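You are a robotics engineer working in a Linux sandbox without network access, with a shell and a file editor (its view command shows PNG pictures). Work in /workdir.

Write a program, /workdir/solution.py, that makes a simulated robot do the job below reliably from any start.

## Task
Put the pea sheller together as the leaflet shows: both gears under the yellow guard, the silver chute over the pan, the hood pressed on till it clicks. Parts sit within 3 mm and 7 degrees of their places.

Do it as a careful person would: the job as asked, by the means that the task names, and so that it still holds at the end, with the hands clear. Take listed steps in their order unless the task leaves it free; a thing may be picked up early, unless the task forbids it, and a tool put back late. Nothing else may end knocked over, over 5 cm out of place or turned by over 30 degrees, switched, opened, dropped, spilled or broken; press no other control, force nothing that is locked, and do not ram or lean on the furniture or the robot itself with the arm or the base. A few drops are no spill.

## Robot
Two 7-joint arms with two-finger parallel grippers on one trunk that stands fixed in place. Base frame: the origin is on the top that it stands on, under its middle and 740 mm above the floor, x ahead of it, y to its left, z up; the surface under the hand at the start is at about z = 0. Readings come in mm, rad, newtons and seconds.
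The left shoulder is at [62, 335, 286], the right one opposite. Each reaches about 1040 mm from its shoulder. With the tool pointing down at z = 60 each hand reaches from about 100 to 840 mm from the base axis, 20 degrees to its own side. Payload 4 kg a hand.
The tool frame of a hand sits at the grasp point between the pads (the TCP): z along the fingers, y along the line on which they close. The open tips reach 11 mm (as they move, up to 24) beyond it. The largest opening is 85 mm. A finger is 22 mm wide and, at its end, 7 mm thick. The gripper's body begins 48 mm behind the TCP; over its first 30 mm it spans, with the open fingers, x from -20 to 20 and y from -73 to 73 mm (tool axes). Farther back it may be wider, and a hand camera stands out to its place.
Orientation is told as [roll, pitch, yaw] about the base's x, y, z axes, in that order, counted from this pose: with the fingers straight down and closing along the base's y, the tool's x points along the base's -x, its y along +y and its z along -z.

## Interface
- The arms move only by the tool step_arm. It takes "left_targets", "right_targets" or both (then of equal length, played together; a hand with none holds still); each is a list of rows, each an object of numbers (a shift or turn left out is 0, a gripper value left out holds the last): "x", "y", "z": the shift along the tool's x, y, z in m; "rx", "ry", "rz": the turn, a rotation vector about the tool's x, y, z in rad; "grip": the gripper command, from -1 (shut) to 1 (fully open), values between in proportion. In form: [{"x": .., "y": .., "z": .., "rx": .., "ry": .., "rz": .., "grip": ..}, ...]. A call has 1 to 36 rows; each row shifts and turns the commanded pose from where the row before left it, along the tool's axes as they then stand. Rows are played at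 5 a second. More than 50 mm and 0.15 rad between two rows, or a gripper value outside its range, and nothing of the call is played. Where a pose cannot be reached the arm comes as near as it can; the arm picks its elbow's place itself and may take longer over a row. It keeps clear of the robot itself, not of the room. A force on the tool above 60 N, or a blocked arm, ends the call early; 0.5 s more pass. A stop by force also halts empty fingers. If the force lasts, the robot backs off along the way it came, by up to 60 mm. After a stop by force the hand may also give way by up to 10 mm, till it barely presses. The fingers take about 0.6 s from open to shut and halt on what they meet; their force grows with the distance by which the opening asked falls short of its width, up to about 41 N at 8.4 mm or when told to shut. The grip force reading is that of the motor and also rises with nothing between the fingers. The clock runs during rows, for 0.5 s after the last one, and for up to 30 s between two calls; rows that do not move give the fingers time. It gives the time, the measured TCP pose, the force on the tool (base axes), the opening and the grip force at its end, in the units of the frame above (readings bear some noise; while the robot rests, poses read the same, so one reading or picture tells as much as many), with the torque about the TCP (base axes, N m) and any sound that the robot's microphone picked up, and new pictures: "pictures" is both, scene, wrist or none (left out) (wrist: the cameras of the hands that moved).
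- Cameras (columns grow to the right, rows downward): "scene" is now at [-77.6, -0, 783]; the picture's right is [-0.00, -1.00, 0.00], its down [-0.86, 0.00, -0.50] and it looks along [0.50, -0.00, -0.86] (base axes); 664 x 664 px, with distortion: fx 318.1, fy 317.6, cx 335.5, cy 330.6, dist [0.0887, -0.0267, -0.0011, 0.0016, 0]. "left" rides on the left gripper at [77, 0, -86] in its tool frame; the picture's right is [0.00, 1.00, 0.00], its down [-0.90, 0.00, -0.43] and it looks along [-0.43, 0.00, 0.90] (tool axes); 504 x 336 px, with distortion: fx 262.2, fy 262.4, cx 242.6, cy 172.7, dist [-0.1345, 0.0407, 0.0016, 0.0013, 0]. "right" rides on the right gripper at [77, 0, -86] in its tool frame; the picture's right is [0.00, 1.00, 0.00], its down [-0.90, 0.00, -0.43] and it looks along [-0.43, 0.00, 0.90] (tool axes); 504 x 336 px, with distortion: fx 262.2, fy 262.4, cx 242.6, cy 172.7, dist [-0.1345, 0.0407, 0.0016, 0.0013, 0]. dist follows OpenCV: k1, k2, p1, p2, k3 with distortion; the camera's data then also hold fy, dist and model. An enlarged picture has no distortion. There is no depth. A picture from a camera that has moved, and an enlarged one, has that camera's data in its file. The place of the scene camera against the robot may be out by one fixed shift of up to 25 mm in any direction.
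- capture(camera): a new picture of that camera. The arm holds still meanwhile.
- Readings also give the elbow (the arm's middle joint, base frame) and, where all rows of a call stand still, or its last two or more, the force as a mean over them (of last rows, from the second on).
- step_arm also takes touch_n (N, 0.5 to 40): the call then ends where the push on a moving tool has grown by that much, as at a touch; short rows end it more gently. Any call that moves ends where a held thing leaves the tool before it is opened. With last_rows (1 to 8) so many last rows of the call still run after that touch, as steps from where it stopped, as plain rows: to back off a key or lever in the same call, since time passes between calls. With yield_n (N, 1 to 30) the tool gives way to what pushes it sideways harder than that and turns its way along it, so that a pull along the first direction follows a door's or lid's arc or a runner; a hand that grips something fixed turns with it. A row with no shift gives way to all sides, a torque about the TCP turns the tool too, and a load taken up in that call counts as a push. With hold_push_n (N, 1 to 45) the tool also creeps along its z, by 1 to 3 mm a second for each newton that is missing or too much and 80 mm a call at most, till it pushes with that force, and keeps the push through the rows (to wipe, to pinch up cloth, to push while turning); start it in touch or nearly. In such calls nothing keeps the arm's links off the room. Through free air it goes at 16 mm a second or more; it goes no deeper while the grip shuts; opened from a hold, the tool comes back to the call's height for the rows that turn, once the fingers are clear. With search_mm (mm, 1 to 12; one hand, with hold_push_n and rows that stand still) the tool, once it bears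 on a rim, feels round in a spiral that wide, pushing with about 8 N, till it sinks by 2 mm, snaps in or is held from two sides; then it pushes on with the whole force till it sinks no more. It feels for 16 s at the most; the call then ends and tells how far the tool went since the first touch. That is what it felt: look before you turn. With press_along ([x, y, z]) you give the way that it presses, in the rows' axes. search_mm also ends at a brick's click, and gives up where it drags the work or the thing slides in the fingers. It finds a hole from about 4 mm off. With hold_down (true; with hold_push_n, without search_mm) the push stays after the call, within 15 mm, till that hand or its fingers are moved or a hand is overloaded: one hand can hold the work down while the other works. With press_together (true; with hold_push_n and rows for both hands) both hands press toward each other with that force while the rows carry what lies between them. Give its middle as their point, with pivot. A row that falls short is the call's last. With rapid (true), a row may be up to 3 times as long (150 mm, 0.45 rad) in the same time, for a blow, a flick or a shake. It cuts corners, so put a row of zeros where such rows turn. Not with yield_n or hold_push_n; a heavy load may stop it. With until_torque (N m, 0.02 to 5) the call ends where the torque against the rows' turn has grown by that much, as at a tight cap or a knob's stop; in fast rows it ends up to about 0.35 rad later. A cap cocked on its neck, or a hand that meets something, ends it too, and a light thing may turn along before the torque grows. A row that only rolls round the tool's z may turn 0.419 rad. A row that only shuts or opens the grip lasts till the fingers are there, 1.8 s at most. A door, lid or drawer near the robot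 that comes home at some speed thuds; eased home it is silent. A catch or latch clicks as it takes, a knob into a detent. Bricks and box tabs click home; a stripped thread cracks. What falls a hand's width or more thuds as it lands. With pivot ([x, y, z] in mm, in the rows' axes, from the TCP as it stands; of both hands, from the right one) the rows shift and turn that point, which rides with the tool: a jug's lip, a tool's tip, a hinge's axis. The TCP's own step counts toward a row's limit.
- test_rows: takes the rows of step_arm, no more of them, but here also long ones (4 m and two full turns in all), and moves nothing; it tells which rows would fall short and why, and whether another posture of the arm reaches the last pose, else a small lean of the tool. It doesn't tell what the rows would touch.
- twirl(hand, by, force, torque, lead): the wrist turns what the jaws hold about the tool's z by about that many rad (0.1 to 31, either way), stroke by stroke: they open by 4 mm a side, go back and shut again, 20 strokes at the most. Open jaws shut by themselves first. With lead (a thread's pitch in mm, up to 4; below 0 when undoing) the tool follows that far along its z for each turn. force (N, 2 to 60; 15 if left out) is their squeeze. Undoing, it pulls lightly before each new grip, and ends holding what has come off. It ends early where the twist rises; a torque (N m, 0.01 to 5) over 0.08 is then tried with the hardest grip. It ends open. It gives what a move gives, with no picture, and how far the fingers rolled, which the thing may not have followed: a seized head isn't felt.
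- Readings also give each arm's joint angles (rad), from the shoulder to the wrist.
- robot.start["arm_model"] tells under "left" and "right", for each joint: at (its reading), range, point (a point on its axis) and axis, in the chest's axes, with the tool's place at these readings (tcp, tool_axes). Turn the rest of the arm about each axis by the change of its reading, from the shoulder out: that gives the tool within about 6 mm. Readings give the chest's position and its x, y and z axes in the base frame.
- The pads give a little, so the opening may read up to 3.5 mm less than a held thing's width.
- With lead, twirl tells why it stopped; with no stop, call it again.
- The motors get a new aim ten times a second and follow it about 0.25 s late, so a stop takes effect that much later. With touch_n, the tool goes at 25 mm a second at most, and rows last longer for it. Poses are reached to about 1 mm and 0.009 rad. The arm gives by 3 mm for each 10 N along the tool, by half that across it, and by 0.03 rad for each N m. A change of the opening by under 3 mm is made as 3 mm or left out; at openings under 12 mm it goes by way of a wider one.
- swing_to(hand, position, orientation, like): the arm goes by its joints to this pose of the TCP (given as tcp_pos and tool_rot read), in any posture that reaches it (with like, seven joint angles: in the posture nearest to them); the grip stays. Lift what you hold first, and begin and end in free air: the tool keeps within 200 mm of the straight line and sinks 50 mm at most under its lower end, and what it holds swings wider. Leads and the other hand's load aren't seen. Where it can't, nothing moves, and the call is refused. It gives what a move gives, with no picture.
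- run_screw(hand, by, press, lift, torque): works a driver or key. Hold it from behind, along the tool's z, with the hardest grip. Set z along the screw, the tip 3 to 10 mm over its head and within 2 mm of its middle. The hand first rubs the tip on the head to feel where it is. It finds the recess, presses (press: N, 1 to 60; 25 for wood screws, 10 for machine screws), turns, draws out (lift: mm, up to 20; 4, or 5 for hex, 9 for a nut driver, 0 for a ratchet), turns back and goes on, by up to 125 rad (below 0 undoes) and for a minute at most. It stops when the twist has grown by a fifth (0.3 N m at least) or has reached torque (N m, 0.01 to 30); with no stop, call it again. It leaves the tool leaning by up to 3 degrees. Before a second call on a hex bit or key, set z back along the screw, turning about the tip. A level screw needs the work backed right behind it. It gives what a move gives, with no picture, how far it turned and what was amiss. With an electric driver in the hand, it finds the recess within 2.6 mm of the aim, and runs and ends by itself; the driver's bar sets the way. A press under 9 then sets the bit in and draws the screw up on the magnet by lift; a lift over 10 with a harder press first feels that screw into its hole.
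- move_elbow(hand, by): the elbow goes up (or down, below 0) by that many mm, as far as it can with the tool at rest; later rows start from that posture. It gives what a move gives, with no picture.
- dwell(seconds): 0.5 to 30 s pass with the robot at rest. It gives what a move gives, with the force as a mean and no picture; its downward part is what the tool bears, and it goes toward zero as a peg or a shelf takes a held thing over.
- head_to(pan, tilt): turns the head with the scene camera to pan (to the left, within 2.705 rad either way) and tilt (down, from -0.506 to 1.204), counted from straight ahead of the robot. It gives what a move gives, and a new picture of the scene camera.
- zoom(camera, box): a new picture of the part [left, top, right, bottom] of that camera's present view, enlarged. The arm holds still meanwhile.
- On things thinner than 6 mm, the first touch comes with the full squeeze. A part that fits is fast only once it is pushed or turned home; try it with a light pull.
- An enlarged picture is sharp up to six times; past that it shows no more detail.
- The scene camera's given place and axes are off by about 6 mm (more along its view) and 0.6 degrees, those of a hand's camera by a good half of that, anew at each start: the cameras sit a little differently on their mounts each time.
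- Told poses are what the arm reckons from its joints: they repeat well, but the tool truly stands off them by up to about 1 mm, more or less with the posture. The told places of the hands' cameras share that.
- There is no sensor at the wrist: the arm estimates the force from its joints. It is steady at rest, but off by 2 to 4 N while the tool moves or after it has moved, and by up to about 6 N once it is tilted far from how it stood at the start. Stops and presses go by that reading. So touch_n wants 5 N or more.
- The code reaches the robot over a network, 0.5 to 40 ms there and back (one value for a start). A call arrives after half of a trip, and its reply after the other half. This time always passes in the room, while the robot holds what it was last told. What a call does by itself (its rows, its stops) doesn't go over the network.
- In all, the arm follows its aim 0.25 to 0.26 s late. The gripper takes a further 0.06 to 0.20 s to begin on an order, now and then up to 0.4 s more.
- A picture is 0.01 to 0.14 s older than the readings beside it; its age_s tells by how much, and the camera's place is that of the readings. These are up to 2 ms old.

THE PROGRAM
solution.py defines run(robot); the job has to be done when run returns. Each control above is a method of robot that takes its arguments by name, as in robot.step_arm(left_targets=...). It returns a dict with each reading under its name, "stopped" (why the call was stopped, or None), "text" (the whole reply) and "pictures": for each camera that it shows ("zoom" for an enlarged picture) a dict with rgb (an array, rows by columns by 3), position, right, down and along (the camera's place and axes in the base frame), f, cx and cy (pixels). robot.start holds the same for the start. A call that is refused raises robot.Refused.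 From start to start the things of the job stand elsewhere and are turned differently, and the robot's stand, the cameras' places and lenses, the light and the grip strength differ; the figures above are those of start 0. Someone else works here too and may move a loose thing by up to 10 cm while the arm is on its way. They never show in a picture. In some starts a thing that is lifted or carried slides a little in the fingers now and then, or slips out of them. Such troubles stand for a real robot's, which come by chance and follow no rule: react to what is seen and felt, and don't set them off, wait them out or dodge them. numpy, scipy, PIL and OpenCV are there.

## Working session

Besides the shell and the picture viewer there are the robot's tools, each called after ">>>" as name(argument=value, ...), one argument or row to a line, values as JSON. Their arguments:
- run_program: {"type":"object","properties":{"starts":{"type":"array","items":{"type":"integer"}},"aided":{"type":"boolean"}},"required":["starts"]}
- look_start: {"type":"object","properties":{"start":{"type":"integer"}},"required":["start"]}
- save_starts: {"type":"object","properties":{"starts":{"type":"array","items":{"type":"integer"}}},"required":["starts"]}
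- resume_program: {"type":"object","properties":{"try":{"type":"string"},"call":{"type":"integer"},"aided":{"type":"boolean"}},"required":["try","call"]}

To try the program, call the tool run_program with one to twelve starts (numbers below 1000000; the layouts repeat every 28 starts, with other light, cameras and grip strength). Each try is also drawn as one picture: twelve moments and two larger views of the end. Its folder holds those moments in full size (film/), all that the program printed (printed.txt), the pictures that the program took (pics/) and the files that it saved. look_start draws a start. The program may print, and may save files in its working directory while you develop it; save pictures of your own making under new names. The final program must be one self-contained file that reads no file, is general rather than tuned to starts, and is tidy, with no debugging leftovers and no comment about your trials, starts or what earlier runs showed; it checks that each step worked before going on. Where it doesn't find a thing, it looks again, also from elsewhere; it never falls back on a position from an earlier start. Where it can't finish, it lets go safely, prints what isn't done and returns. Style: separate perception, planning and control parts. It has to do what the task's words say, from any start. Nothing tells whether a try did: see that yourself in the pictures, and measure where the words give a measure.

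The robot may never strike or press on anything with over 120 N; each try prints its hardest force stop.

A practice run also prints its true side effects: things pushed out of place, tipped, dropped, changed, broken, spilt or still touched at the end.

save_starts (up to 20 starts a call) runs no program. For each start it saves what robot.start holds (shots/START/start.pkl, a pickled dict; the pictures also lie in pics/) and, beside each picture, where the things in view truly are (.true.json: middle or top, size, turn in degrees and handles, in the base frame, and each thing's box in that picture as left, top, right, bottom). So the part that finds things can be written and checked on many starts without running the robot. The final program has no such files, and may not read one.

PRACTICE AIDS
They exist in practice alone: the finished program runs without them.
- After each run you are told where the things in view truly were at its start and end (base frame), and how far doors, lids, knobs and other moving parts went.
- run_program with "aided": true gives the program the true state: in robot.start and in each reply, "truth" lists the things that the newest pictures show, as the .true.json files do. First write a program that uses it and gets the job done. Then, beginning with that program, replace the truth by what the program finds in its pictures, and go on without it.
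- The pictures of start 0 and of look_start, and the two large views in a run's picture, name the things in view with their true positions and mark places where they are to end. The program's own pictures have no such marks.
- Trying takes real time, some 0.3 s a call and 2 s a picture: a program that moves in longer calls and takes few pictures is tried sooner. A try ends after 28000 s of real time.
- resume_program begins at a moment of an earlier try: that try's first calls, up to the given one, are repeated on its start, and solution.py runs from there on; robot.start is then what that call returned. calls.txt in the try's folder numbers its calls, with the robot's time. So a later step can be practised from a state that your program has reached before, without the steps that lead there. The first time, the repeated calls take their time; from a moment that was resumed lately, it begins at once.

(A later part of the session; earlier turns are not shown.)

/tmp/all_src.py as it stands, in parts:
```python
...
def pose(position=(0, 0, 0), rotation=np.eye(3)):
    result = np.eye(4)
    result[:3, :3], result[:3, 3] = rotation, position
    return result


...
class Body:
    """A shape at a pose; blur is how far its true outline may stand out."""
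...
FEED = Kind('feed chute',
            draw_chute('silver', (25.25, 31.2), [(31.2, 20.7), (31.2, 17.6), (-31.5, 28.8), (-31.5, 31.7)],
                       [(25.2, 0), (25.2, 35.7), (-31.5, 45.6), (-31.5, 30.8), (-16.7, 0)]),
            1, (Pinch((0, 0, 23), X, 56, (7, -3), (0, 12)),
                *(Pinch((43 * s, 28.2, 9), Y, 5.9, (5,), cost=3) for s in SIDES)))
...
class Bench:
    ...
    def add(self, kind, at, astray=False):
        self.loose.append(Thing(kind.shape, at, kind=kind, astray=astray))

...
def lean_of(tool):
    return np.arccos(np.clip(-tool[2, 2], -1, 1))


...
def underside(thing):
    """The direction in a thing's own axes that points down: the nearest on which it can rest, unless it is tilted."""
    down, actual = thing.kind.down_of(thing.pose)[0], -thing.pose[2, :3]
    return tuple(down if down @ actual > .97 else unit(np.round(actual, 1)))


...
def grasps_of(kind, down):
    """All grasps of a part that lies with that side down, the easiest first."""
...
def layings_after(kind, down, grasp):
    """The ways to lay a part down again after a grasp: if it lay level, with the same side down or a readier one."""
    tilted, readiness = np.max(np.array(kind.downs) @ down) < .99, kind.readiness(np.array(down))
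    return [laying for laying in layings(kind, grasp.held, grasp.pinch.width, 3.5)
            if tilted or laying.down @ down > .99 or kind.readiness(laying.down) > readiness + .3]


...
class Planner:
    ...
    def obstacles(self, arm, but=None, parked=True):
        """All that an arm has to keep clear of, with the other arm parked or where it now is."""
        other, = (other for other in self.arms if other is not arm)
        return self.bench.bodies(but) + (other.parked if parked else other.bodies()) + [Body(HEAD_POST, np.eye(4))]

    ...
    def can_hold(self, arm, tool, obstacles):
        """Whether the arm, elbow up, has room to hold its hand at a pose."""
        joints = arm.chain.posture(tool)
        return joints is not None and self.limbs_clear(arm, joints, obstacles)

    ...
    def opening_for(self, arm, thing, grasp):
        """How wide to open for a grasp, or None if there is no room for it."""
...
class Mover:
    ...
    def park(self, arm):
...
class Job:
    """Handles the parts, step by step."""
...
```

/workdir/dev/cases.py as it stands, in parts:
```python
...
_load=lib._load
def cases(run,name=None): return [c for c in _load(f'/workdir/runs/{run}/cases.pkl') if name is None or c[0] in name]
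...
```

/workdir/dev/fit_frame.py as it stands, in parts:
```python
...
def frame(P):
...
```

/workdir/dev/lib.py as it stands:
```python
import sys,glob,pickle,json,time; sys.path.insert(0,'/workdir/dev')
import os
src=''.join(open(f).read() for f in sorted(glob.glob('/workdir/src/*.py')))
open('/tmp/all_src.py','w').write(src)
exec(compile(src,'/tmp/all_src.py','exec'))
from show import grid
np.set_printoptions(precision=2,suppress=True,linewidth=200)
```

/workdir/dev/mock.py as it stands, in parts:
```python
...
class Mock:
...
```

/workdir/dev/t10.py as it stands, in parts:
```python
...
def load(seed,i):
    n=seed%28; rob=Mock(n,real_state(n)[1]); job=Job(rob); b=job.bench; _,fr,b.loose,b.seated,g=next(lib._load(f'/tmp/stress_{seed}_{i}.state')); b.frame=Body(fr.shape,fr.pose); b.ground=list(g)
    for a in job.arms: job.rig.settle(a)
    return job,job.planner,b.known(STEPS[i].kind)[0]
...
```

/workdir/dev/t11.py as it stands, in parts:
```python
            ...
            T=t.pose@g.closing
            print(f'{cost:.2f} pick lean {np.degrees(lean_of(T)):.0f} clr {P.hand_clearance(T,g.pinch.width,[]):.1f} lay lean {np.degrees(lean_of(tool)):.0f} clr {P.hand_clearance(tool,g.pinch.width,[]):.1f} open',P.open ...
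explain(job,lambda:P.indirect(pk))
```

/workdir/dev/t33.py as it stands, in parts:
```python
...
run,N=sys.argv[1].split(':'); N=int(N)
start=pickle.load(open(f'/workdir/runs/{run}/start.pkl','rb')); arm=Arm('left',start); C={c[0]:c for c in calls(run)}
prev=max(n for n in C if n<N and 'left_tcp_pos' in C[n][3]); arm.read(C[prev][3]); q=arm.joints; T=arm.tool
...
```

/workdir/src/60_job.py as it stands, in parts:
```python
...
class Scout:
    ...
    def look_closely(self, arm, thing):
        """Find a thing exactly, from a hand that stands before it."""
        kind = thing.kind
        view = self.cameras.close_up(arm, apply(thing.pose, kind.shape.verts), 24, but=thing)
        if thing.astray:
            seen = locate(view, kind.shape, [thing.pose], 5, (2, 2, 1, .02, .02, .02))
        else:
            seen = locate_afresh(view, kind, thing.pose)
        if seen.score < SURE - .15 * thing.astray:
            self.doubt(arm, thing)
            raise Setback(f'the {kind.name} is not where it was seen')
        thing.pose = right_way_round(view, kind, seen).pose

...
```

View /workdir/view/a.png

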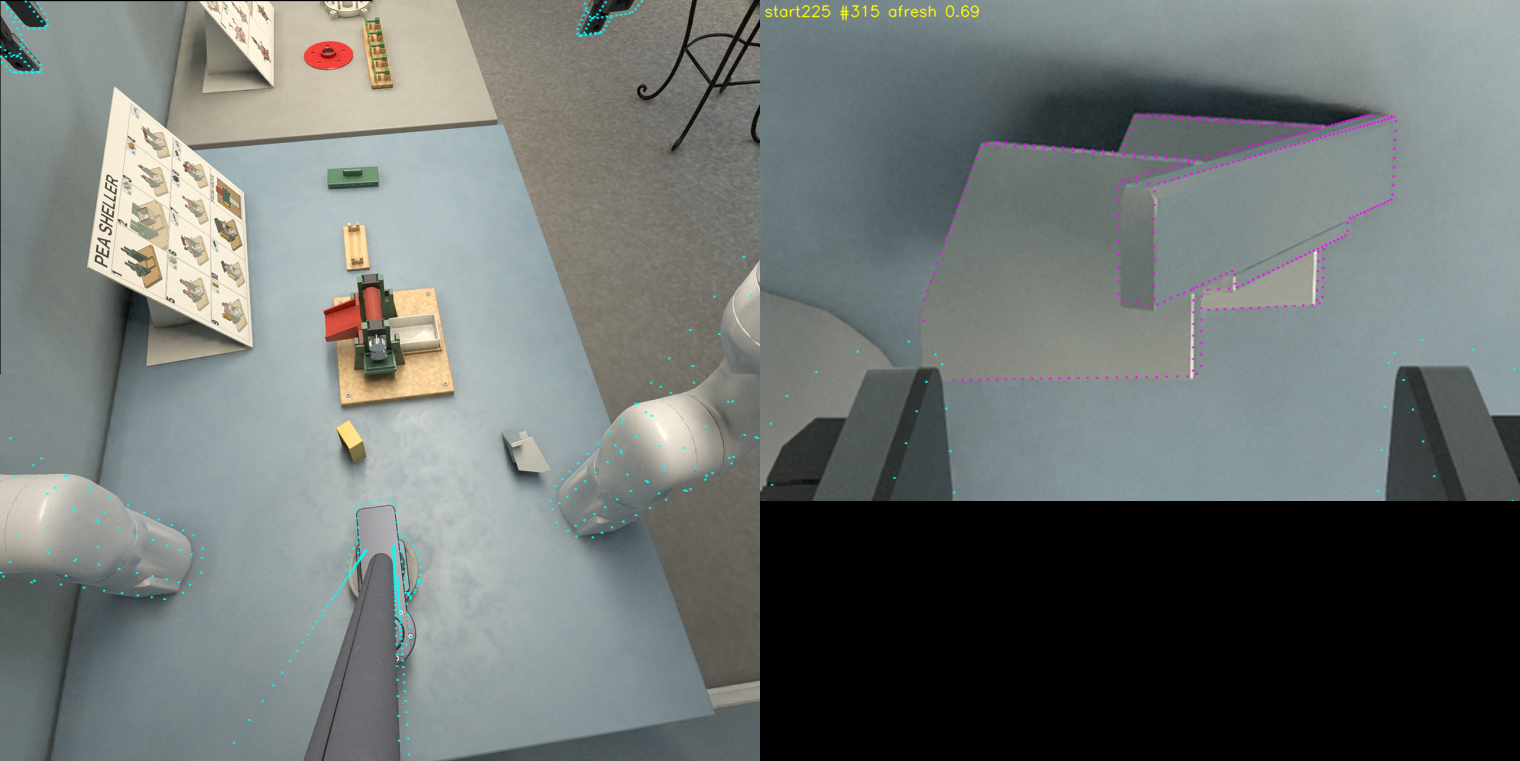

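```bash
cd /workdir/dev && cat odd.sh; sed -n 1,140p mock.py
```

```text
export OMP_NUM_THREADS=1 OPENBLAS_NUM_THREADS=1; cd /workdir/dev; rm -f /tmp/stress_*
(python odd.py "list($1)[0::2]" > /tmp/a.txt 2>&1 & python odd.py "list($1)[1::2]" > /tmp/b.txt 2>&1; wait); cat /tmp/a.txt /tmp/b.txt
from lib import *
import lib, traceback
from colours2 import KN,truth_pose
LAY=pickle.load(open('/workdir/dev/layouts.pkl','rb'))
class Mock:
    class Refused(Exception): pass
    def __init__(s,n,st=None):
        s.start=st or pickle.load(open(f'/workdir/shots/{n}/start.pkl','rb')); s.arms={h:Arm(h,s.start) for h in HANDS}; s.t=0; s.calls=0; s.tests=0; s.swings=0; s.job=None; s.minclear=99
        for a in s.arms.values(): a.tool=a.chain.forward(a.joints)[0]
    def reply(s):
        r=dict(stopped=None,text='',t=s.t)
        for h,a in s.arms.items():
            r.update({h+'_tcp_pos':a.tool[:3,3],h+'_tool_rot':Rotation.from_matrix(a.tool[:3,:3]@TOOL_DOWN.T).as_euler('xyz'),h+'_joint angles':a.joints,h+'_gripper_width':a.width,h+'_force':[0,0,0],h+'_grip_force':0})
        return r
    def step_arm(s,left_targets=None,right_targets=None,**kw):
        s.calls+=1; n=0
        for h,rows in (('left',left_targets),('right',right_targets)):
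            a=s.arms[h]; T=a.tool; assert rows is None or 0<len(rows)<=36; n=max(n,len(rows or []))
            for r in rows or []:
                d=np.array([r.get(k,0) for k in('x','y','z','rx','ry','rz')])*[1000,1000,1000,1,1,1]
                assert np.linalg.norm(d[:3])<=50 and np.linalg.norm(d[3:])<=.15,d
                if 'grip' in r: a.width=(r['grip']+1)*42.5; a.width=max(a.width,getattr(s,'block',0)); s.t+=.4
                if np.abs(d).max()>0:
                    T=T@nudge(d); q=a.chain.follow(a.joints,T)
                    if q is None: print('   MOCK: out of reach',h,a.joints,T[:3,3])
                    else: a.joints,a.tool=q,T
        s.t+=.2*n+.5
        return s.reply()
    def swing_to(s,hand,position,orientation,like):
        a=s.arms[hand]; s.swings+=1; a.joints=np.array(like); a.tool=a.chain.forward(a.joints)[0]; s.t+=5; return s.reply()
    def test_rows(s,**kw): s.tests+=1; return dict(text='every row is in reach')
def real_state(n):
    """the latest real survey of a layout"""
    from cases import _load
    for f in sorted(glob.glob('/workdir/runs/*/state0.pkl'),reverse=True):
        if int(f.split('start')[1].split('/')[0])%28==n: return next(_load(f)),pickle.load(open(f.replace('state0','start'),'rb'))
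    return None,None
def resurvey(n):
    """state of the latest real run of a layout, with the survey done anew by the present code"""
    f=f'/tmp/resurvey{n}.pkl'
    from cases import _load
    if os.path.exists(f): return next(_load(f))
def install(job,rob,n,verbose):
    L=LAY[n]; b=job.bench; sc=job.scout; S=resurvey(n) or real_state(n)[0]
    def find_frame():
        sc.overview(); b.frame=Body(FRAME.shape,S[1].pose if S else planar(*L['frame'])); b.ground+=list(apply(b.frame.pose,FRAME.shape.prisms[0].verts)[:,:2])
        lt=[t for t in L['things'] if t['name']=='leaflet']; l=L['leaflet']
        if S: b.loose+=[t for t in S[2] if t.kind is LEAFLET]
        elif lt: b.loose.append(Thing(LEAFLET.shape,planar(*lt[0]['centre'][:2],np.radians(lt[0]['yaw'])),6,LEAFLET))
        else: b.loose.append(Thing(LEAFLET.shape,planar(*l[:2,3],yaw_of(l)) if l is not None and l[1,3]>150 and n!=24 else planar(*((570,-385,-1.57) if n==7 else (818,280,.1) if n==24 else (740,330,0))),6,LEAFLET))
        return True
    def survey():
        sc.overview()
        if len(b.loose)<3 and not b.seated:
            for t in (S[2] if S else []):
                if t.kind is not LEAFLET: b.add(t.kind,t.pose)
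            for t in L['things']:
                if KN[t['name']] in PARTS and (not S or (b.missing(KN[t['name']]) and all(np.linalg.norm(x.centre-t['centre'])>15 for x in b.loose))): b.add(KN[t['name']],truth_pose(t))
            for r in L['rest'] if not S else []: b.add(REST,r)
    sc.find_frame=find_frame; sc.survey=survey; sc.search=lambda *a:None
    class V: pass
    def view(*a,**k): v=V(); v.hiders=b.bodies(); return v
    sc.cameras.overview=sc.cameras.close_up=view
    lib.locate_near=lambda v,k,at,r:Sighting(at,1,1); lib.calibrate=lambda v,f,s:(f,np.eye(4),1); lib.likelihood=lambda k,s:s.score; lib.locate_lying=lambda *a:Sighting(np.eye(4))
    lib.right_way_round=lambda v,k,s:s; lib.locate_held=lambda v,k,t,g:Sighting(t@g,1,1); lib.refine=lambda v,s,g,*a:Sighting(g,1,1); lib.locate_seated=lambda v,k,at:Sighting(at,1,1)
    job.rig.press=lambda a,n:setattr(job.rig,'heard','snap')
    pick=job.pick
    def p2(tr):
        rob.block=tr.grasp.pinch.width; t=tr.thing.pose@tr.grasp.closing
        job.log.append(f"{tr.thing.kind.name[:5]}:{tr.arm.name[0]}{np.degrees(lean_of(t)):.0f}"+('' if not tr.laying else '*%.0f/%.0f'%(np.degrees(lean_of(tr.target@tr.grasp.held)),np.degrees(angle_between(tr.target,tr.laying.rest))))+(f"p{tr.thing.kind.pinches.index(tr.grasp.pinch)}" if tr.grasp.pinch is not tr.thing.kind.pinches[0] else '')+(f"s{angle_between(tr.grasp.held,tr.grasp.closing):.1f}" if angle_between(tr.grasp.held,tr.grasp.closing)>.05 else ''))
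        if verbose: print(job.log[-1],tr.opening,t[:3,3],tr.arm.joints,'t',rob.t,'cpu',time.process_time())
        pick(tr); rob.block=0
    job.pick=p2; job.log=[]
if __name__=='__main__':
  for n in eval(sys.argv[1]):
    rob=Mock(n,real_state(n)[1]); t0=time.process_time(); out=[]; J=lib.Job
    def mk(r):
        j=J(r); install(j,r,n,len(sys.argv)>2); rob.job=j; return j
    lib.Job=mk; lib.print=lambda *a:(out.append(' '.join(map(str,a))) or (len(sys.argv)>2 and print(*a))) if 'put together' not in str(a[0]) else None
    try: lib.run(rob)
    except Exception: out.append(traceback.format_exc()[-900:])
    lib.Job=J
    print(n,f'sim {rob.t:.0f} cpu {time.process_time()-t0:.0f} calls {rob.calls} tests {rob.tests} sw {rob.swings}',' '.join(rob.job.log),'|',*dict.fromkeys(out),flush=True)
```

```bash
cd /workdir/dev && cat odd.py && cat > t41.py <<'E'
from mock import *
from cases import cases,_load
run='029_start225'
S=next(_load(f'/workdir/runs/{run}/state10.pkl')); st=pickle.load(open(f'/workdir/runs/{run}/start.pkl','rb'))
c=[c for c in cases(run,['locate_afresh']) if c[1]==315][0]; at=c[3].pose
rob=Mock(1,st); job=Job(rob); b=job.bench
_,frame,b.loose,b.seated,ground,_=S; b.frame=Body(frame.shape,frame.pose); b.ground=list(ground)
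b.loose=[t for t in b.loose if t.kind is not FEED]; b.add(FEED,at); thing=b.loose[-1]
for a in job.arms: job.mover.park(a)
P=job.planner; down=underside(thing)
print('down',np.round(down,2),'downs',np.round(FEED.downs,2).tolist()); print(at)
G=grasps_of(FEED,down); print(len(G),'grasps',{FEED.pinches.index(g.pinch) for g in G})
import collections
picks=list(P.picks([thing])); print(len(picks),'picks',collections.Counter((p[1].name,FEED.pinches.index(p[3].pinch)) for p in picks))
for cost,arm,t,g in picks:
    L=layings_after(FEED,down,g); tool=t.pose@g.closing
    print(arm.name,FEED.pinches.index(g.pinch),f'lean {np.degrees(lean_of(tool)):.0f}',tool[:3,2],'layings',[(np.round(l.down,1).tolist(),round(l.cost,1)) for l in L],'hold',P.can_hold(arm,tool,P.obstacles(arm,t)),'open',P.opening_for(arm,t,g))
E
python t41.py | cut -c1-220 | head -90
```

```text
"""each kind in each of its odd poses, at random places of the real layouts: can the mock job seat it?"""
from mock import *
from stress import make
for seed in eval(sys.argv[1]):
    rng=np.random.default_rng(seed); out=[]; lib.print=lambda *a:out.append(' '.join(map(str,a)))
    n=seed%28; rob=Mock(n,real_state(n)[1]); j=Job(rob); install(j,rob,n,False); j.prepare(); b=j.bench; res=[]
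    fixed=[Body(HEAD_POST,np.eye(4))]+[a.foot for a in j.arms]
    for i,step in enumerate(STEPS):
        t=b.known(step.kind)[0]; odd=[k for k,d in enumerate(t.kind.downs) if t.kind.readiness(d)<.99]
        twins=b.known(step.kind)[1:]
        if odd and STEPS[i-1].kind is not step.kind:
            k=odd[(seed//2+i)%len(odd)]
            for _ in range(200):
                c=t.centre[:2]+rng.normal(size=2)*50; at=t.kind.resting(t.kind.downs[k],*c,rng.random()*6.3); pts=apply(at,feelers(t.shape,600)); me=Body(t.shape,at)
                if b.within_table(c[None])[0]>-25 and all(o.clearance(pts)>3 and me.clearance(apply(o.pose,feelers(o.shape,300)))>3 for o in b.bodies(t)+fixed) and not b.on_board(me.centre): t.pose=at; b._outlines={}; break
            for x in twins: x.kind=Kind('x',x.shape,downs=(-Z,)); x.was=step.kind
            b.missing=lambda k:0; t1=time.process_time(); j.log.clear(); at=t.pose; state=lib._plain((0,b.frame,[x for x in b.loose if x not in twins],b.seated,np.array(b.ground)))
            try: j.persist(7,j.attempt,step); ok=True
            except Stuck as e: ok=False
            for x in twins: x.kind=x.was
            if not ok or len(j.log)>4: res.append(f"\n   {'ok' if ok else 'FAIL'} {step.kind.name} d{k} {apply(at,t.shape.centre).round()} {' '.join(x[6:] for x in j.log)} {out[-1][9:60] if out else ''}")
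            else: res.append(f'{step.kind.name[:3]}{k}:{len(j.log)}'+(f'({time.process_time()-t1:.0f}s)' if time.process_time()-t1>25 else ''))
            out.clear()
            if ok: continue
            f=open(f'/tmp/stress_{seed}_{i}.state','wb'); lib._P(f).dump(state); f.close()
            for a in j.arms: a.load=None; j.rig.settle(a)
            t=([x for x in b.known(step.kind) if x not in twins]+[None])[0]
        if t: b.take(t)
        b.fill(step)
    print(seed,*sorted(res,key=lambda s:s[0]=='\n'),flush=True)
down [ 0.85 -0.47 -0.23] downs [[-0.0, -0.0, -1.0], [-0.85, -0.47, -0.23], [0.85, -0.47, -0.23], [0.0, 0.17, 0.99], [-0.0, -0.89, -0.46], [0.0, 0.93, 0.37]]
[[   0.51    0.85    0.14  141.93]
 [  -0.13    0.24   -0.96 -221.4 ]
 [  -0.85    0.47    0.23   31.73]
 [   0.      0.      0.      1.  ]]
46 grasps {1, 2}
44 picks Counter({('left', 1): 18, ('left', 2): 15, ('right', 1): 8, ('right', 2): 3})
left 1 lean 28 [ 0.46  0.13 -0.88] layings [([-0.0, -0.0, -1.0], np.float64(-5.4)), ([0.9, -0.5, -0.2], np.float64(3.7)), ([-0.0, -0.9, -0.5], np.float64(1.0))] hold False open None
left 1 lean 28 [ 0.46  0.13 -0.88] layings [([-0.0, -0.0, -1.0], np.float64(-5.4)), ([0.9, -0.5, -0.2], np.float64(3.7)), ([-0.0, -0.9, -0.5], np.float64(1.0))] hold False open None
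left 2 lean 28 [ 0.46  0.13 -0.88] layings [([-0.0, -0.0, -1.0], np.float64(-5.4)), ([0.9, -0.5, -0.2], np.float64(3.8)), ([-0.0, -0.9, -0.5], np.float64(1.0))] hold False open None
left 2 lean 28 [ 0.46  0.13 -0.88] layings [([-0.0, -0.0, -1.0], np.float64(-5.4)), ([0.9, -0.5, -0.2], np.float64(3.8)), ([-0.0, -0.9, -0.5], np.float64(1.0))] hold False open None
left 1 lean 30 [ 0.4   0.31 -0.86] layings [([-0.0, -0.0, -1.0], np.float64(-5.9)), ([0.9, -0.5, -0.2], np.float64(3.8)), ([-0.0, -0.9, -0.5], np.float64(1.4))] hold False open None
left 1 lean 30 [ 0.5  -0.06 -0.86] layings [([-0.0, -0.0, -1.0], np.float64(-5.2)), ([0.9, -0.5, -0.2], np.float64(3.8)), ([-0.0, -0.9, -0.5], np.float64(2.0))] hold False open None
left 1 lean 30 [ 0.5  -0.06 -0.86] layings [([-0.0, -0.0, -1.0], np.float64(-5.2)), ([0.9, -0.5, -0.2], np.float64(3.8)), ([-0.0, -0.9, -0.5], np.float64(2.0))] hold False open None
left 1 lean 30 [ 0.4   0.31 -0.86] layings [([-0.0, -0.0, -1.0], np.float64(-5.9)), ([0.9, -0.5, -0.2], np.float64(3.8)), ([-0.0, -0.9, -0.5], np.float64(1.4))] hold False open None
left 2 lean 30 [ 0.4   0.31 -0.86] layings [([-0.0, -0.0, -1.0], np.float64(-5.9)), ([0.9, -0.5, -0.2], np.float64(3.9)), ([-0.0, -0.9, -0.5], np.float64(1.4))] hold False open None
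left 2 lean 30 [ 0.5  -0.06 -0.86] layings [([-0.0, -0.0, -1.0], np.float64(-5.2)), ([0.9, -0.5, -0.2], np.float64(3.9)), ([-0.0, -0.9, -0.5], np.float64(2.0))] hold False open None
left 2 lean 30 [ 0.5  -0.06 -0.86] layings [([-0.0, -0.0, -1.0], np.float64(-5.2)), ([0.9, -0.5, -0.2], np.float64(3.9)), ([-0.0, -0.9, -0.5], np.float64(2.0))] hold False open None
left 2 lean 30 [ 0.4   0.31 -0.86] layings [([-0.0, -0.0, -1.0], np.float64(-5.9)), ([0.9, -0.5, -0.2], np.float64(3.9)), ([-0.0, -0.9, -0.5], np.float64(1.4))] hold False open None
left 1 lean 35 [ 0.32  0.48 -0.82] layings [([-0.0, -0.0, -1.0], np.float64(-6.3)), ([0.9, -0.5, -0.2], np.float64(3.9)), ([-0.0, -0.9, -0.5], np.float64(1.8))] hold False open None
left 1 lean 35 [ 0.52 -0.24 -0.82] layings [([-0.0, -0.0, -1.0], np.float64(-4.6)), ([0.9, -0.5, -0.2], np.float64(3.9))] hold False open None
left 1 lean 35 [ 0.52 -0.24 -0.82] layings [([-0.0, -0.0, -1.0], np.float64(-4.6)), ([0.9, -0.5, -0.2], np.float64(3.9))] hold False open None
left 1 lean 35 [ 0.32  0.48 -0.82] layings [([-0.0, -0.0, -1.0], np.float64(-6.3)), ([0.9, -0.5, -0.2], np.float64(3.9)), ([-0.0, -0.9, -0.5], np.float64(1.8))] hold False open None
left 2 lean 35 [ 0.32  0.48 -0.82] layings [([-0.0, -0.0, -1.0], np.float64(-6.3)), ([0.9, -0.5, -0.2], np.float64(4.0)), ([-0.0, -0.9, -0.5], np.float64(1.8))] hold False open None
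left 2 lean 35 [ 0.52 -0.24 -0.82] layings [([-0.0, -0.0, -1.0], np.float64(-4.6)), ([0.9, -0.5, -0.2], np.float64(4.0))] hold False open None
left 2 lean 35 [ 0.52 -0.24 -0.82] layings [([0.9, -0.5, -0.2], np.float64(4.0))] hold False open None
left 2 lean 35 [ 0.32  0.48 -0.82] layings [([-0.0, -0.0, -1.0], np.float64(-6.3)), ([0.9, -0.5, -0.2], np.float64(4.0)), ([-0.0, -0.9, -0.5], np.float64(1.8))] hold False open None
left 1 lean 42 [ 0.53 -0.42 -0.74] layings [([-0.0, -0.0, -1.0], np.float64(-3.0)), ([0.9, -0.5, -0.2], np.float64(4.0))] hold False open None
right 1 lean 42 [ 0.53 -0.42 -0.74] layings [([-0.0, -0.0, -1.0], np.float64(-3.0)), ([0.9, -0.5, -0.2], np.float64(4.0))] hold False open None
left 1 lean 42 [ 0.53 -0.42 -0.74] layings [([-0.0, -0.0, -1.0], np.float64(-3.0)), ([0.9, -0.5, -0.2], np.float64(4.0))] hold False open None
right 1 lean 42 [ 0.53 -0.42 -0.74] layings [([-0.0, -0.0, -1.0], np.float64(-3.0)), ([0.9, -0.5, -0.2], np.float64(4.0))] hold False open None
left 2 lean 42 [ 0.53 -0.42 -0.74] layings [([-0.0, -0.0, -1.0], np.float64(-3.0)), ([0.9, -0.5, -0.2], np.float64(4.1))] hold False open None
left 2 lean 42 [ 0.53 -0.42 -0.74] layings [([0.9, -0.5, -0.2], np.float64(4.1))] hold False open None
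left 1 lean 51 [ 0.52 -0.58 -0.63] layings [([0.9, -0.5, -0.2], np.float64(4.4)), ([0.9, -0.5, -0.2], np.float64(4.4))] hold False open None
right 1 lean 51 [ 0.52 -0.58 -0.63] layings [([0.9, -0.5, -0.2], np.float64(4.4)), ([0.9, -0.5, -0.2], np.float64(4.4))] hold False open None
left 1 lean 51 [ 0.52 -0.58 -0.63] layings [([0.9, -0.5, -0.2], np.float64(4.4)), ([0.9, -0.5, -0.2], np.float64(4.4))] hold False open None
right 1 lean 51 [ 0.52 -0.58 -0.63] layings [([0.9, -0.5, -0.2], np.float64(4.4)), ([0.9, -0.5, -0.2], np.float64(4.4))] hold False open None
left 2 lean 51 [ 0.52 -0.58 -0.63] layings [([0.9, -0.5, -0.2], np.float64(4.5)), ([0.9, -0.5, -0.2], np.float64(4.5))] hold False open None
right 2 lean 51 [ 0.52 -0.58 -0.63] layings [([0.9, -0.5, -0.2], np.float64(4.5)), ([0.9, -0.5, -0.2], np.float64(4.5))] hold False open None
left 2 lean 51 [ 0.52 -0.58 -0.63] layings [([0.9, -0.5, -0.2], np.float64(4.5)), ([0.9, -0.5, -0.2], np.float64(4.5))] hold False open None
right 2 lean 51 [ 0.52 -0.58 -0.63] layings [([0.9, -0.5, -0.2], np.float64(4.5)), ([0.9, -0.5, -0.2], np.float64(4.5))] hold False open None
left 1 lean 60 [ 0.48 -0.72 -0.5 ] layings [([0.9, -0.5, -0.2], np.float64(5.4)), ([0.9, -0.5, -0.2], np.float64(5.4))] hold False open None
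right 1 lean 60 [ 0.48 -0.72 -0.5 ] layings [([0.9, -0.5, -0.2], np.float64(5.4)), ([0.9, -0.5, -0.2], np.float64(5.4))] hold False open None
left 1 lean 60 [ 0.48 -0.72 -0.5 ] layings [([0.9, -0.5, -0.2], np.float64(5.4)), ([0.9, -0.5, -0.2], np.float64(5.4))] hold False open None
right 1 lean 60 [ 0.48 -0.72 -0.5 ] layings [([0.9, -0.5, -0.2], np.float64(5.4)), ([0.9, -0.5, -0.2], np.float64(5.4))] hold False open None
left 2 lean 60 [ 0.48 -0.72 -0.5 ] layings [([0.9, -0.5, -0.2], np.float64(5.5)), ([0.9, -0.5, -0.2], np.float64(5.5))] hold False open None
right 2 lean 60 [ 0.48 -0.72 -0.5 ] layings [([0.9, -0.5, -0.2], np.float64(5.5)), ([0.9, -0.5, -0.2], np.float64(5.5))] hold False open None
left 1 lean 69 [ 0.43 -0.83 -0.36] layings [] hold False open None
right 1 lean 69 [ 0.43 -0.83 -0.36] layings [] hold False open None
left 1 lean 69 [ 0.43 -0.83 -0.36] layings [] hold False open None
right 1 lean 69 [ 0.43 -0.83 -0.36] layings [] hold False open None
```

```bash
cd /workdir && for r in 227 224 229 231; do echo "== $r"; grep -v "swing\|test:\|EXTRA {'stopped\|discover_leaflet\|overview None\|locate_near frame\|survey\|recover\|missing {}$" runs/029_start$r/log.txt | awk -v r=$r '/fit ==== 3/{p=(r!=231)} /fit ==== 2/{if(r==231)p=1} /fit ==== 1 /{if(r==231)p=1} /fit ==== 4/{p=0} /fit ==== 3/{if(r==231)p=0} p' | cut -c1-185 | head -48; done
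```

```text
== 227
 151.3 #98  fit ==== 3 crank roller
 155.5 #101    travel left True to [409.24  89.61 522.01] off [ 0.25 -0.03 -1.11] 0.2 w 27.4
 163.0 #104    travel right True to [ 785.8  -110.81  114.34] off [ 0.25 -0.54 -0.44] 0.3 w 48.2
 163.0 #105    locate_afresh crank roller 0.84 shown 0.79 at [841.74 -93.37  10.85]  moved 1.9 turned 0
 163.0 #106 pick right crank roller final=False pinch 0 lean 22 skew 0.0 open 48
 164.5 #107    travel right True to [ 791.4  -110.25  100.47] off [-0.05 -0.1   0.03] 0.2 w 48.2
 168.2 #108    feel True off [ 0.8  -0.22  0.03] F [-2.7  1.   2.4]
 171.1 #110    travel right True to [ 819.75 -116.25   56.  ] off [0.4 0.3 0.4] 0.1 w 25.2
 171.1 #110    pick width 25.2/26 q [ 0.29  1.2  -0.2   0.7   0.48  0.96  2.6 ]
 171.1 #110 lay_down 
 172.8 #112    STOP stopped in row 5 (right hand): the held thing left the tool; the commanded pose is now the measured one [('right_force', [-0.6, 0.1, 1.9])]
 172.8 #112    travel right False to [623.63 101.5   56.17] off [ 160.92 -178.05   80.73] 0.5 w 17.3
 172.8 #112 PRINT Setback: the crank roller slipped out of the fingers.
 176.2 #114    travel right True to [409.28 -89.46 521.94] off [-0.12 -0.29  0.56] 0.1 w 17.3
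 178.4 #119    discover missing {} crank roller [ 837. -129.   11.] ;
 193.5 #122    travel right True to [ 778.83 -150.22  114.34] off [ 0.12  0.27 -0.04] 0.3 w 56.5
 193.5 #123    locate_afresh crank roller 0.70 shown 1.00 at [ 835.95 -126.42   10.85]  moved 2.5 turned 0
 193.5 #124 pick right crank roller final=False pinch 0 lean 22 skew 0.2 open 56
 197.7 #125    travel right True to [ 782.37 -144.11  100.47] off [-0.42  0.06 -0.37] 0.2 w 56.5
 201.2 #126    feel True off [-0.05 -0.14  0.23] F [-0.2  0.1  0.4]
 204.3 #128    STOP stopped in row 4 (right hand): the held thing left the tool; the commanded pose is now the measured one [('right_force', [-1.6, -0.4, -1.6])]
 204.3 #128    travel right False to [ 803.05 -124.45   56.8 ] off [0.5 0.4 0.8] 0.1 w 17.6
 204.3 #128 PRINT Setback: the crank roller slipped out of the fingers.
 208.3 #130    travel right True to [409.28 -89.46 521.94] off [-0.42 -1.09  0.06] 0.1 w 17.6
 209.8 #135    discover missing {} crank roller [ 833. -142.   11.] ;
 221.6 #138    travel right True to [ 776.26 -152.66  114.34] off [-0.3   0.51 -0.04] 0.1 w 48.2
 221.6 #139    locate_afresh crank roller 0.69 shown 1.00 at [ 832.17 -139.12   10.85]  moved 2.6 turned 0
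 221.6 #140 pick right crank roller final=False pinch 0 lean 22 skew 0.0 open 48
 224.3 #141    travel right True to [ 779.64 -146.81  100.47] off [0.12 0.66 0.33] 0.1 w 48.2
 228.0 #142    feel True off [-0.55  0.54 -0.97] F [-0.9  0.6  1.4]
 231.1 #144    travel right True to [ 801.45 -128.25   56.7 ] off [-0.3  0.1 -0.7] 0.1 w 25.2
 231.1 #144    pick width 25.2/26 q [ 0.23  1.11  0.1   0.9  -0.37  0.82  0.47]
 231.1 #144 lay_down 
 232.7 #146    STOP stopped in row 5 (right hand): the held thing left the tool; the commanded pose is now the measured one [('right_force', [-2.1, -0.1, 0.0])]
 232.7 #146    travel right False to [ 663.12 -151.27   56.17] off [111.14  19.21  81.33] 26.4 w 17.6
 232.7 #146 PRINT Setback: the crank roller slipped out of the fingers.
 236.1 #148    travel right True to [409.28 -89.46 521.94] off [-0.62 -0.39  0.26] 0.2 w 17.6
 238.3 #153    discover missing {} crank roller [ 809. -163.   11.] ;
 248.3 #156    travel right True to [ 770.36 -153.94  118.51] off [-0.2   0.78 -0.11] 0.3 w 48.2
 248.3 #157    locate_afresh crank roller 0.64 shown 1.00 at [ 808.36 -160.56   10.85]  moved 2.1 turned 1
 248.3 #158 pick right crank roller final=True pinch 0 lean 12 skew 0.0 open 48
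 250.3 #159    travel right True to [ 772.4  -150.37  103.83] off [-0.24  0.22 -0.23] 0.3 w 48.2
 253.9 #160    feel True off [-0.02  0.55  0.14] F [0.3 1.3 0. ]
 256.8 #162    travel right True to [ 785.15 -141.25   55.7 ] off [-0.1  0.   0. ] 0.0 w 25.2
 256.8 #162    pick width 25.2/26 q [ 0.27  1.18  0.16  0.69 -0.25  1.1   0.06]
 260.7 #164    travel right True to [487.36 -29.85 182.71] off [-0.11 -0.4  -0.01] 0.3 w 25.2
 260.7 #165    locate_held crank roller 0.73 shown 0.75 at [505.68 -55.28 165.66]  slid [-0.21  0.27 -0.18] [-0.19  1.35  0.26]
 260.7 #165    refine frame 0.70 [0.33 0.72 0.11] [ 0.01 -0.06  0.12]
== 224
 149.9 #98  fit ==== 3 crank roller
 153.5 #101    travel left True to [409.01  89.64 522.01] off [ 0.55  0.32 -0.51] 0.3 w 26.4
 160.2 #104    travel right True to [ 744.39 -150.66  118.51] off [ 0.11  0.35 -0.41] 0.1 w 48.5
 160.2 #105    locate_afresh crank roller 0.83 shown 0.80 at [ 781.26 -136.68   10.85]  moved 0.3 turned 0
 160.2 #106 pick right crank roller final=True pinch 0 lean 12 skew 0.0 open 48
 161.5 #107    travel right True to [ 747.27 -152.22  103.83] off [-0.58  0.51  0.07] 0.1 w 48.5
 165.2 #108    feel True off [-0.32  0.53 -0.46] F [ 1.9 -2.7  0.6]
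 168.2 #110    travel right True to [ 760.99 -158.41   55.2 ] off [-0.5 -0.4 -0.3] 0.1 w 25.3
 168.2 #110    pick width 25.3/26 q [ 0.24  1.13 -0.18  0.81  0.35  1.08  2.66]
 171.5 #112    STOP stopped in row 12 (right hand): the held thing left the tool; the commanded pose is now the measured one [('right_force', [1.5, -4.3, 0.6])]
 171.5 #112    travel right False to [487.13 -30.02 182.83] off [19.86 -9.19 19.17] 0.5 w 16.3
 171.5 #112 PRINT Setback: the crank roller slipped out of the fingers.
 171.5 #112 hunt 
 172.9 #114    travel right True to [434.57 -36.2  287.97] off [ 0.02 -0.2   0.33] 0.2 w 17.7
 176.0 #120    travel right True to [492.27 -32.78 296.  ] off [ 0.42 -0.53  0.2 ] 0.3 w 17.7
 179.2 #126    travel right True to [537.03  51.11 272.94] off [ 0.16 -0.12 -0.04] 0.2 w 17.7
 182.3 #132    travel right True to [527.27 -31.83 292.63] off [ 0.22 -0.68 -0.53] 0.2 w 17.7
 182.3 #136 PRINT haul crank  4 0.65 shown 0.40 at [ 173. -104.   38.] 
 182.3 #136 PRINT home pea  0.63/0.62 1.0 0.04
 216.6 #138    travel right True to [409.09 -89.27 522.02] off [ 0.   -0.24  0.08] 0.2 w 17.7
 226.1 #146    travel left True to [643.36 -51.14 102.93] off [-1.71 -1.01 -0.33] 0.4 w 84.7
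 226.1 #147    locate astray 0.53 shown 1.00 moved 0.9
 226.1 #148 pick left crank roller final=False pinch 2 lean 45 skew 0.0 open 85
 228.1 #149    travel left True to [641.22 -56.47  88.07] off [-1.56 -0.77 -0.77] 0.4 w 84.7
 231.7 #150    feel True off [-2.55 -0.99 -0.59] F [1.6 1.  0.7]
 233.9 #152    travel left True to [ 641.76 -110.14   60.8 ] off [0.2 0.2 0.4] 0.1 w 68.0
 233.9 #152    pick width 68.0/68 q [ 0.2   1.14 -0.36  1.14 -0.65  0.72  1.48]
 233.9 #152 lay_down 
 244.5 #155    travel left False to [ 590.83 -207.77   58.91] off [ 1.03 -3.08 10.09] 1.4 w 68.0
 244.5 #155 PRINT Setback: the left hand fell short of where it was sent.
 244.5 #155 put_back 
 244.5 #156 lay_down 
 245.5 #158    travel left False to [ 590.83 -207.77   58.91] off [ 1.63 -4.68  9.29] 1.4 w 68.4
 245.5 #158 PRINT Setback: the left hand fell short of where it was sent.
 245.5 #158 put_back 
 245.5 #159 lay_down 
 246.4 #161    travel left False to [ 590.83 -207.77   58.91] off [ -2.67   7.32 -19.31] 2.9 w 68.0
 246.4 #161 PRINT Setback: the left hand fell short of where it was sent.
 246.4 #161 put_back 
 246.4 #162 lay_down 
 247.8 #164    travel left True to [ 590.83 -207.77   58.91] off [ 0.93  1.42 -0.01] 0.3 w 68.0
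 247.8 #165    locate_held crank roller 0.69 shown 0.86 at [ 567.73 -197.08   34.95]  slid [ 3.97 -0.15 -1.27] [-0.12 -1.62 -0.36]
 250.8 #166    travel left True to [ 593.35 -211.81   49.3 ] off [1.2  0.77 0.3 ] 0.4 w 68.0
 252.5 #167    feel True off [0.9  0.4  1.18] F [-0.1 -0.6  0.3]
 252.5 #167 release 
 255.2 #169    travel left True to [ 590.52 -201.55   97.76] off [0.44 1.41 0.24] 0.2 w 85.0
 255.2 #170    way_out True [ 1.04  1.11  0.84  0.97 -1.02  1.07 -2.36]
 257.2 #171    travel left True to [ 590.96 -200.14  318.  ] off [ 0.4  1.  -0.5] 0.1 w 85.0
== 229
 153.8 #104 fit ==== 3 crank roller
 160.9 #107    travel left True to [409.08  89.69 522.03] off [ 0.35  0.47 -0.33] 0.3 w 26.5
 167.4 #110    travel right True to [ 794.63 -281.2   114.34] off [-0.54  0.79  0.16] 0.1 w 48.4
 167.4 #111    locate_afresh crank roller 0.67 shown 1.00 at [ 844.71 -247.91   10.85]  moved 2.3 turned 1
 167.4 #112 pick right crank roller final=False pinch 0 lean 22 skew 0.0 open 48
 173.3 #113    travel right True to [ 802.52 -280.13  100.47] off [-0.33  0.52 -0.17] 0.3 w 48.4
 176.9 #114    feel True off [-0.39  0.23  0.03] F [-0.1 -0.7  0.2]
 180.8 #117    travel right True to [ 796.83 -280.83  114.34] off [-0.34  0.22  0.96] 0.3 w 48.4
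 180.8 #117 PRINT Setback: the fingers did not close on the crank roller.
 185.0 #119    travel right True to [409.15 -89.31 521.97] off [-0.87  0.3   0.43] 0.2 w 48.4
 187.2 #124    discover missing {} crank roller [ 878. -169.   11.] ;
 199.5 #126    travel right True to [ 829.53 -201.21  114.34] off [-0.15  0.    1.06] 0.2 w 48.4
 199.5 #127    locate_afresh crank roller 0.68 shown 1.00 at [ 878.65 -166.92   10.85]  moved 2.0 turned 0
 199.5 #128 pick right crank roller final=False pinch 0 lean 22 skew 0.0 open 48
 200.8 #129    travel right True to [ 836.27 -198.91  100.47] off [ 0.31 -0.5   1.03] 0.2 w 48.4
 204.6 #130    feel True off [0.44 0.37 0.33] F [ 0.1 -1.3 -0.3]
 207.7 #132    travel right True to [ 865.18 -195.11   56.6 ] off [0.7 0.1 0.4] 0.2 w 25.7
 207.7 #132    pick width 25.7/26 q [ 0.22  1.23  0.2   0.6  -0.2   0.93  0.22]
 207.7 #132 lay_down 
 210.8 #134    travel right True to [ 658.73 -181.88   56.17] off [ 0.05 -0.22 -0.17] 0.1 w 25.4
 210.8 #135    locate_held crank roller 0.62 shown 0.76 at [ 665.38 -151.39   34.9 ]  slid [-1.6  -0.54  0.81] [0.08 1.82 0.34]
 213.0 #136    travel right True to [ 660.49 -181.3    47.71] off [0.39 0.39 0.19] 0.3 w 25.4
 214.7 #137    feel True off [0.5  0.1  1.32] F [0.2 2.3 0.5]
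 214.7 #137 release 
 217.2 #139    travel right True to [ 650.9  -184.01   96.02] off [ 0.39 -0.09  0.08] 0.1 w 46.4
 218.8 #141    travel right True to [ 660.67 -172.5   118.5 ] off [ 0.51  0.49 -0.6 ] 0.1 w 46.4
 218.8 #142    locate_afresh crank roller 0.66 shown 1.00 at [ 668.29 -150.52   10.85]  moved 1.8 turned 0
 218.8 #143 pick right crank roller final=True pinch 0 lean 5 skew 0.0 open 48
 220.2 #144    travel right True to [ 663.09 -173.09  103.55] off [ 0.2  -0.02  0.05] 0.2 w 46.4
 223.9 #145    feel True off [-0.56 -0.51 -0.4 ] F [0.3 2.7 0.2]
 226.8 #147    travel right True to [ 666.78 -177.91   53.6 ] off [-0.1  0.7 -0.5] 0.1 w 25.4
 226.8 #147    pick width 25.4/26 q [ 0.36  0.98  0.18  1.13 -0.08  1.02  0.29]
 230.0 #149    travel right True to [489.31 -29.84 181.07] off [-0.33  0.13 -0.57] 0.2 w 25.4
 230.0 #150    locate_held crank roller 0.61 shown 0.76 at [502.48  -5.05 162.54]  slid [-2.34 -0.26  1.76] [ 0.12 -0.61  0.06]
 230.0 #150    refine frame 0.73 [ 0.18  0.28 -0.04] [ 0.09 -0.08  0.03]
 233.1 #151    travel right True to [491.46 -30.07 172.86] off [-0.02  0.32 -0.86] 0.3 w 25.4
 237.0 #152    feel True off [ 0.18  0.32 -0.16] F [-0.2 -0.5 -1.3]
 237.0 #152 release 
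 239.7 #154    travel right True to [491.64 -29.74 202.7 ] off [ 0.1 -0.3  0.7] 0.0 w 33.9
 239.7 #155    locate_seated crank roller 0.67 shown 0.90 at [506.62 -30.29  74.85]  off [ 1.58 -0.45 -0.21]
== 231
  94.4 #61  fit ==== 1 bronze bearing
  98.7 #64     travel right True to [235.66  28.61 117.2 ] off [-0.02 -0.4  -0.2 ] 0.2 w 41.2
  98.7 #65     locate_afresh bronze bearing 0.94 shown 1.00 at [237.27  28.49   7.  ]  moved 1.6 turned 1
  98.7 #66  pick right bronze bearing final=True pinch 0 lean 0 skew 0.0 open 41
 100.0 #67     travel right True to [237.27  28.49 102.2 ] off [ 0.18  0.02 -0.3 ] 0.3 w 41.2
 103.5 #68     feel True off [-0.02 -0.18 -1.  ] F [-1.6 -0.4  1.6]
 107.9 #71     travel right True to [237.27  28.49 117.2 ] off [0.18 0.02 0.4 ] 0.2 w 41.2
 107.9 #71  PRINT Setback: the fingers did not close on the bronze bearing.
 110.9 #73     travel right True to [409.32 -89.47 521.83] off [-0.27 -1.02  0.47] 0.2 w 41.2
 113.2 #78     discover missing {} bronze bearing [302.  12.   7.] ;
 121.5 #81     travel right True to [301.87  12.17 117.2 ] off [-0.42 -0.36  0.5 ] 0.2 w 33.2
 121.5 #82     locate_afresh bronze bearing 0.95 shown 1.00 at [303.46  11.87   7.  ]  moved 1.6 turned 1
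 121.5 #83  pick right bronze bearing final=True pinch 0 lean 0 skew 0.0 open 33
 122.7 #84     travel right True to [303.46  11.87 102.2 ] off [-0.11 -0.25  0.5 ] 0.2 w 33.2
 126.4 #85     feel True off [ 0.39 -0.05 -0.  ] F [-1.2  1.8  0. ]
 128.9 #87     travel right True to [303.75  11.81  52.1 ] off [-0.1  0.  -0.2] 0.0 w 18.8
 128.9 #87     pick width 18.8/18.9 q [ 0.73  0.67 -0.33  1.92  0.35  0.61  1.76]
 131.6 #89     travel right True to [319.68 -94.7  188.15] off [ 0.67 -0.19  0.25] 0.3 w 18.8
 131.6 #90     locate_held bronze bearing 0.92 shown 0.82 at [319.67 -94.69 169.01]  slid [ 0.63  0.34 -0.81] [-0.05  0.03 -0.13]
 131.6 #90     refine frame 0.83 [ 0.29 -0.5   0.31] [-0.05  0.04 -0.18]
 133.7 #91     travel right True to [320.29 -95.02 177.34] off [ 0.85  0.39 -0.14] 0.1 w 18.8
 138.0 #92     feel True off [ 0.65 -0.01  1.76] F [-0.6  1.2  5. ]
 138.0 #92  release 
 141.4 #94     travel right True to [320.94 -95.03 209.1 ] off [ 0.5  0.1 -0.6] 0.1 w 26.4
 141.4 #95     locate_seated bronze bearing 0.96 shown 0.46 at [319.97 -95.15  93.3 ]  off [ 0.28 -0.36  0.35]
 141.4 #95  fit ==== 2 bronze bearing
 145.1 #98     travel right True to [352.55  20.56 117.2 ] off [-0.11  0.51 -1.1 ] 0.2 w 40.5
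 145.1 #99     locate_afresh bronze bearing 0.93 shown 1.00 at [353.25  20.56   7.  ]  moved 0.7 turned 1
 145.1 #100 pick right bronze bearing final=True pinch 0 lean 0 skew 0.0 open 41
 146.3 #101    travel right True to [353.25  20.56 102.2 ] off [ 0.09 -0.18 -0.6 ] 0.2 w 40.5
 149.8 #102    feel True off [-0.11 -0.08 -1.1 ] F [-1.5  1.3  0.5]
 152.3 #104    travel right True to [353.04  20.87  52.3 ] off [0.1 0.2 0.2] 0.1 w 18.8
 152.3 #104    pick width 18.8/18.9 q [ 0.68  0.71 -0.3   1.79  0.32  0.68  1.72]
 155.7 #106    travel right True to [ 320.09 -186.7   188.53] off [ 0.04  0.17 -0.23] 0.2 w 18.8
 155.7 #107    locate_held bronze bearing 0.91 shown 0.81 at [ 320.22 -186.09  168.41]  slid [-0.02  0.49 -0.31] [-0.13  0.19 -0.01]
 155.7 #107    refine frame 0.82 [-0.22  0.23  0.28] [-0.06  0.06 -0.13]
 157.6 #108    travel right True to [ 319.99 -187.12  178.22] off [-0.21  0.05 -0.72] 0.3 w 18.8
 161.9 #109    feel True off [ 0.29 -0.35  0.68] F [-1.4  0.   4.6]
 161.9 #109 release 
 164.9 #111    travel right True to [ 320.28 -187.47  208.9 ] off [ 0.3 -0.2 -0.8] 0.1 w 26.4
 164.9 #112    locate_seated bronze bearing 0.94 shown 0.44 at [ 320.53 -186.86   93.63]  off [ 0.43 -0.08  0.3 ]
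```

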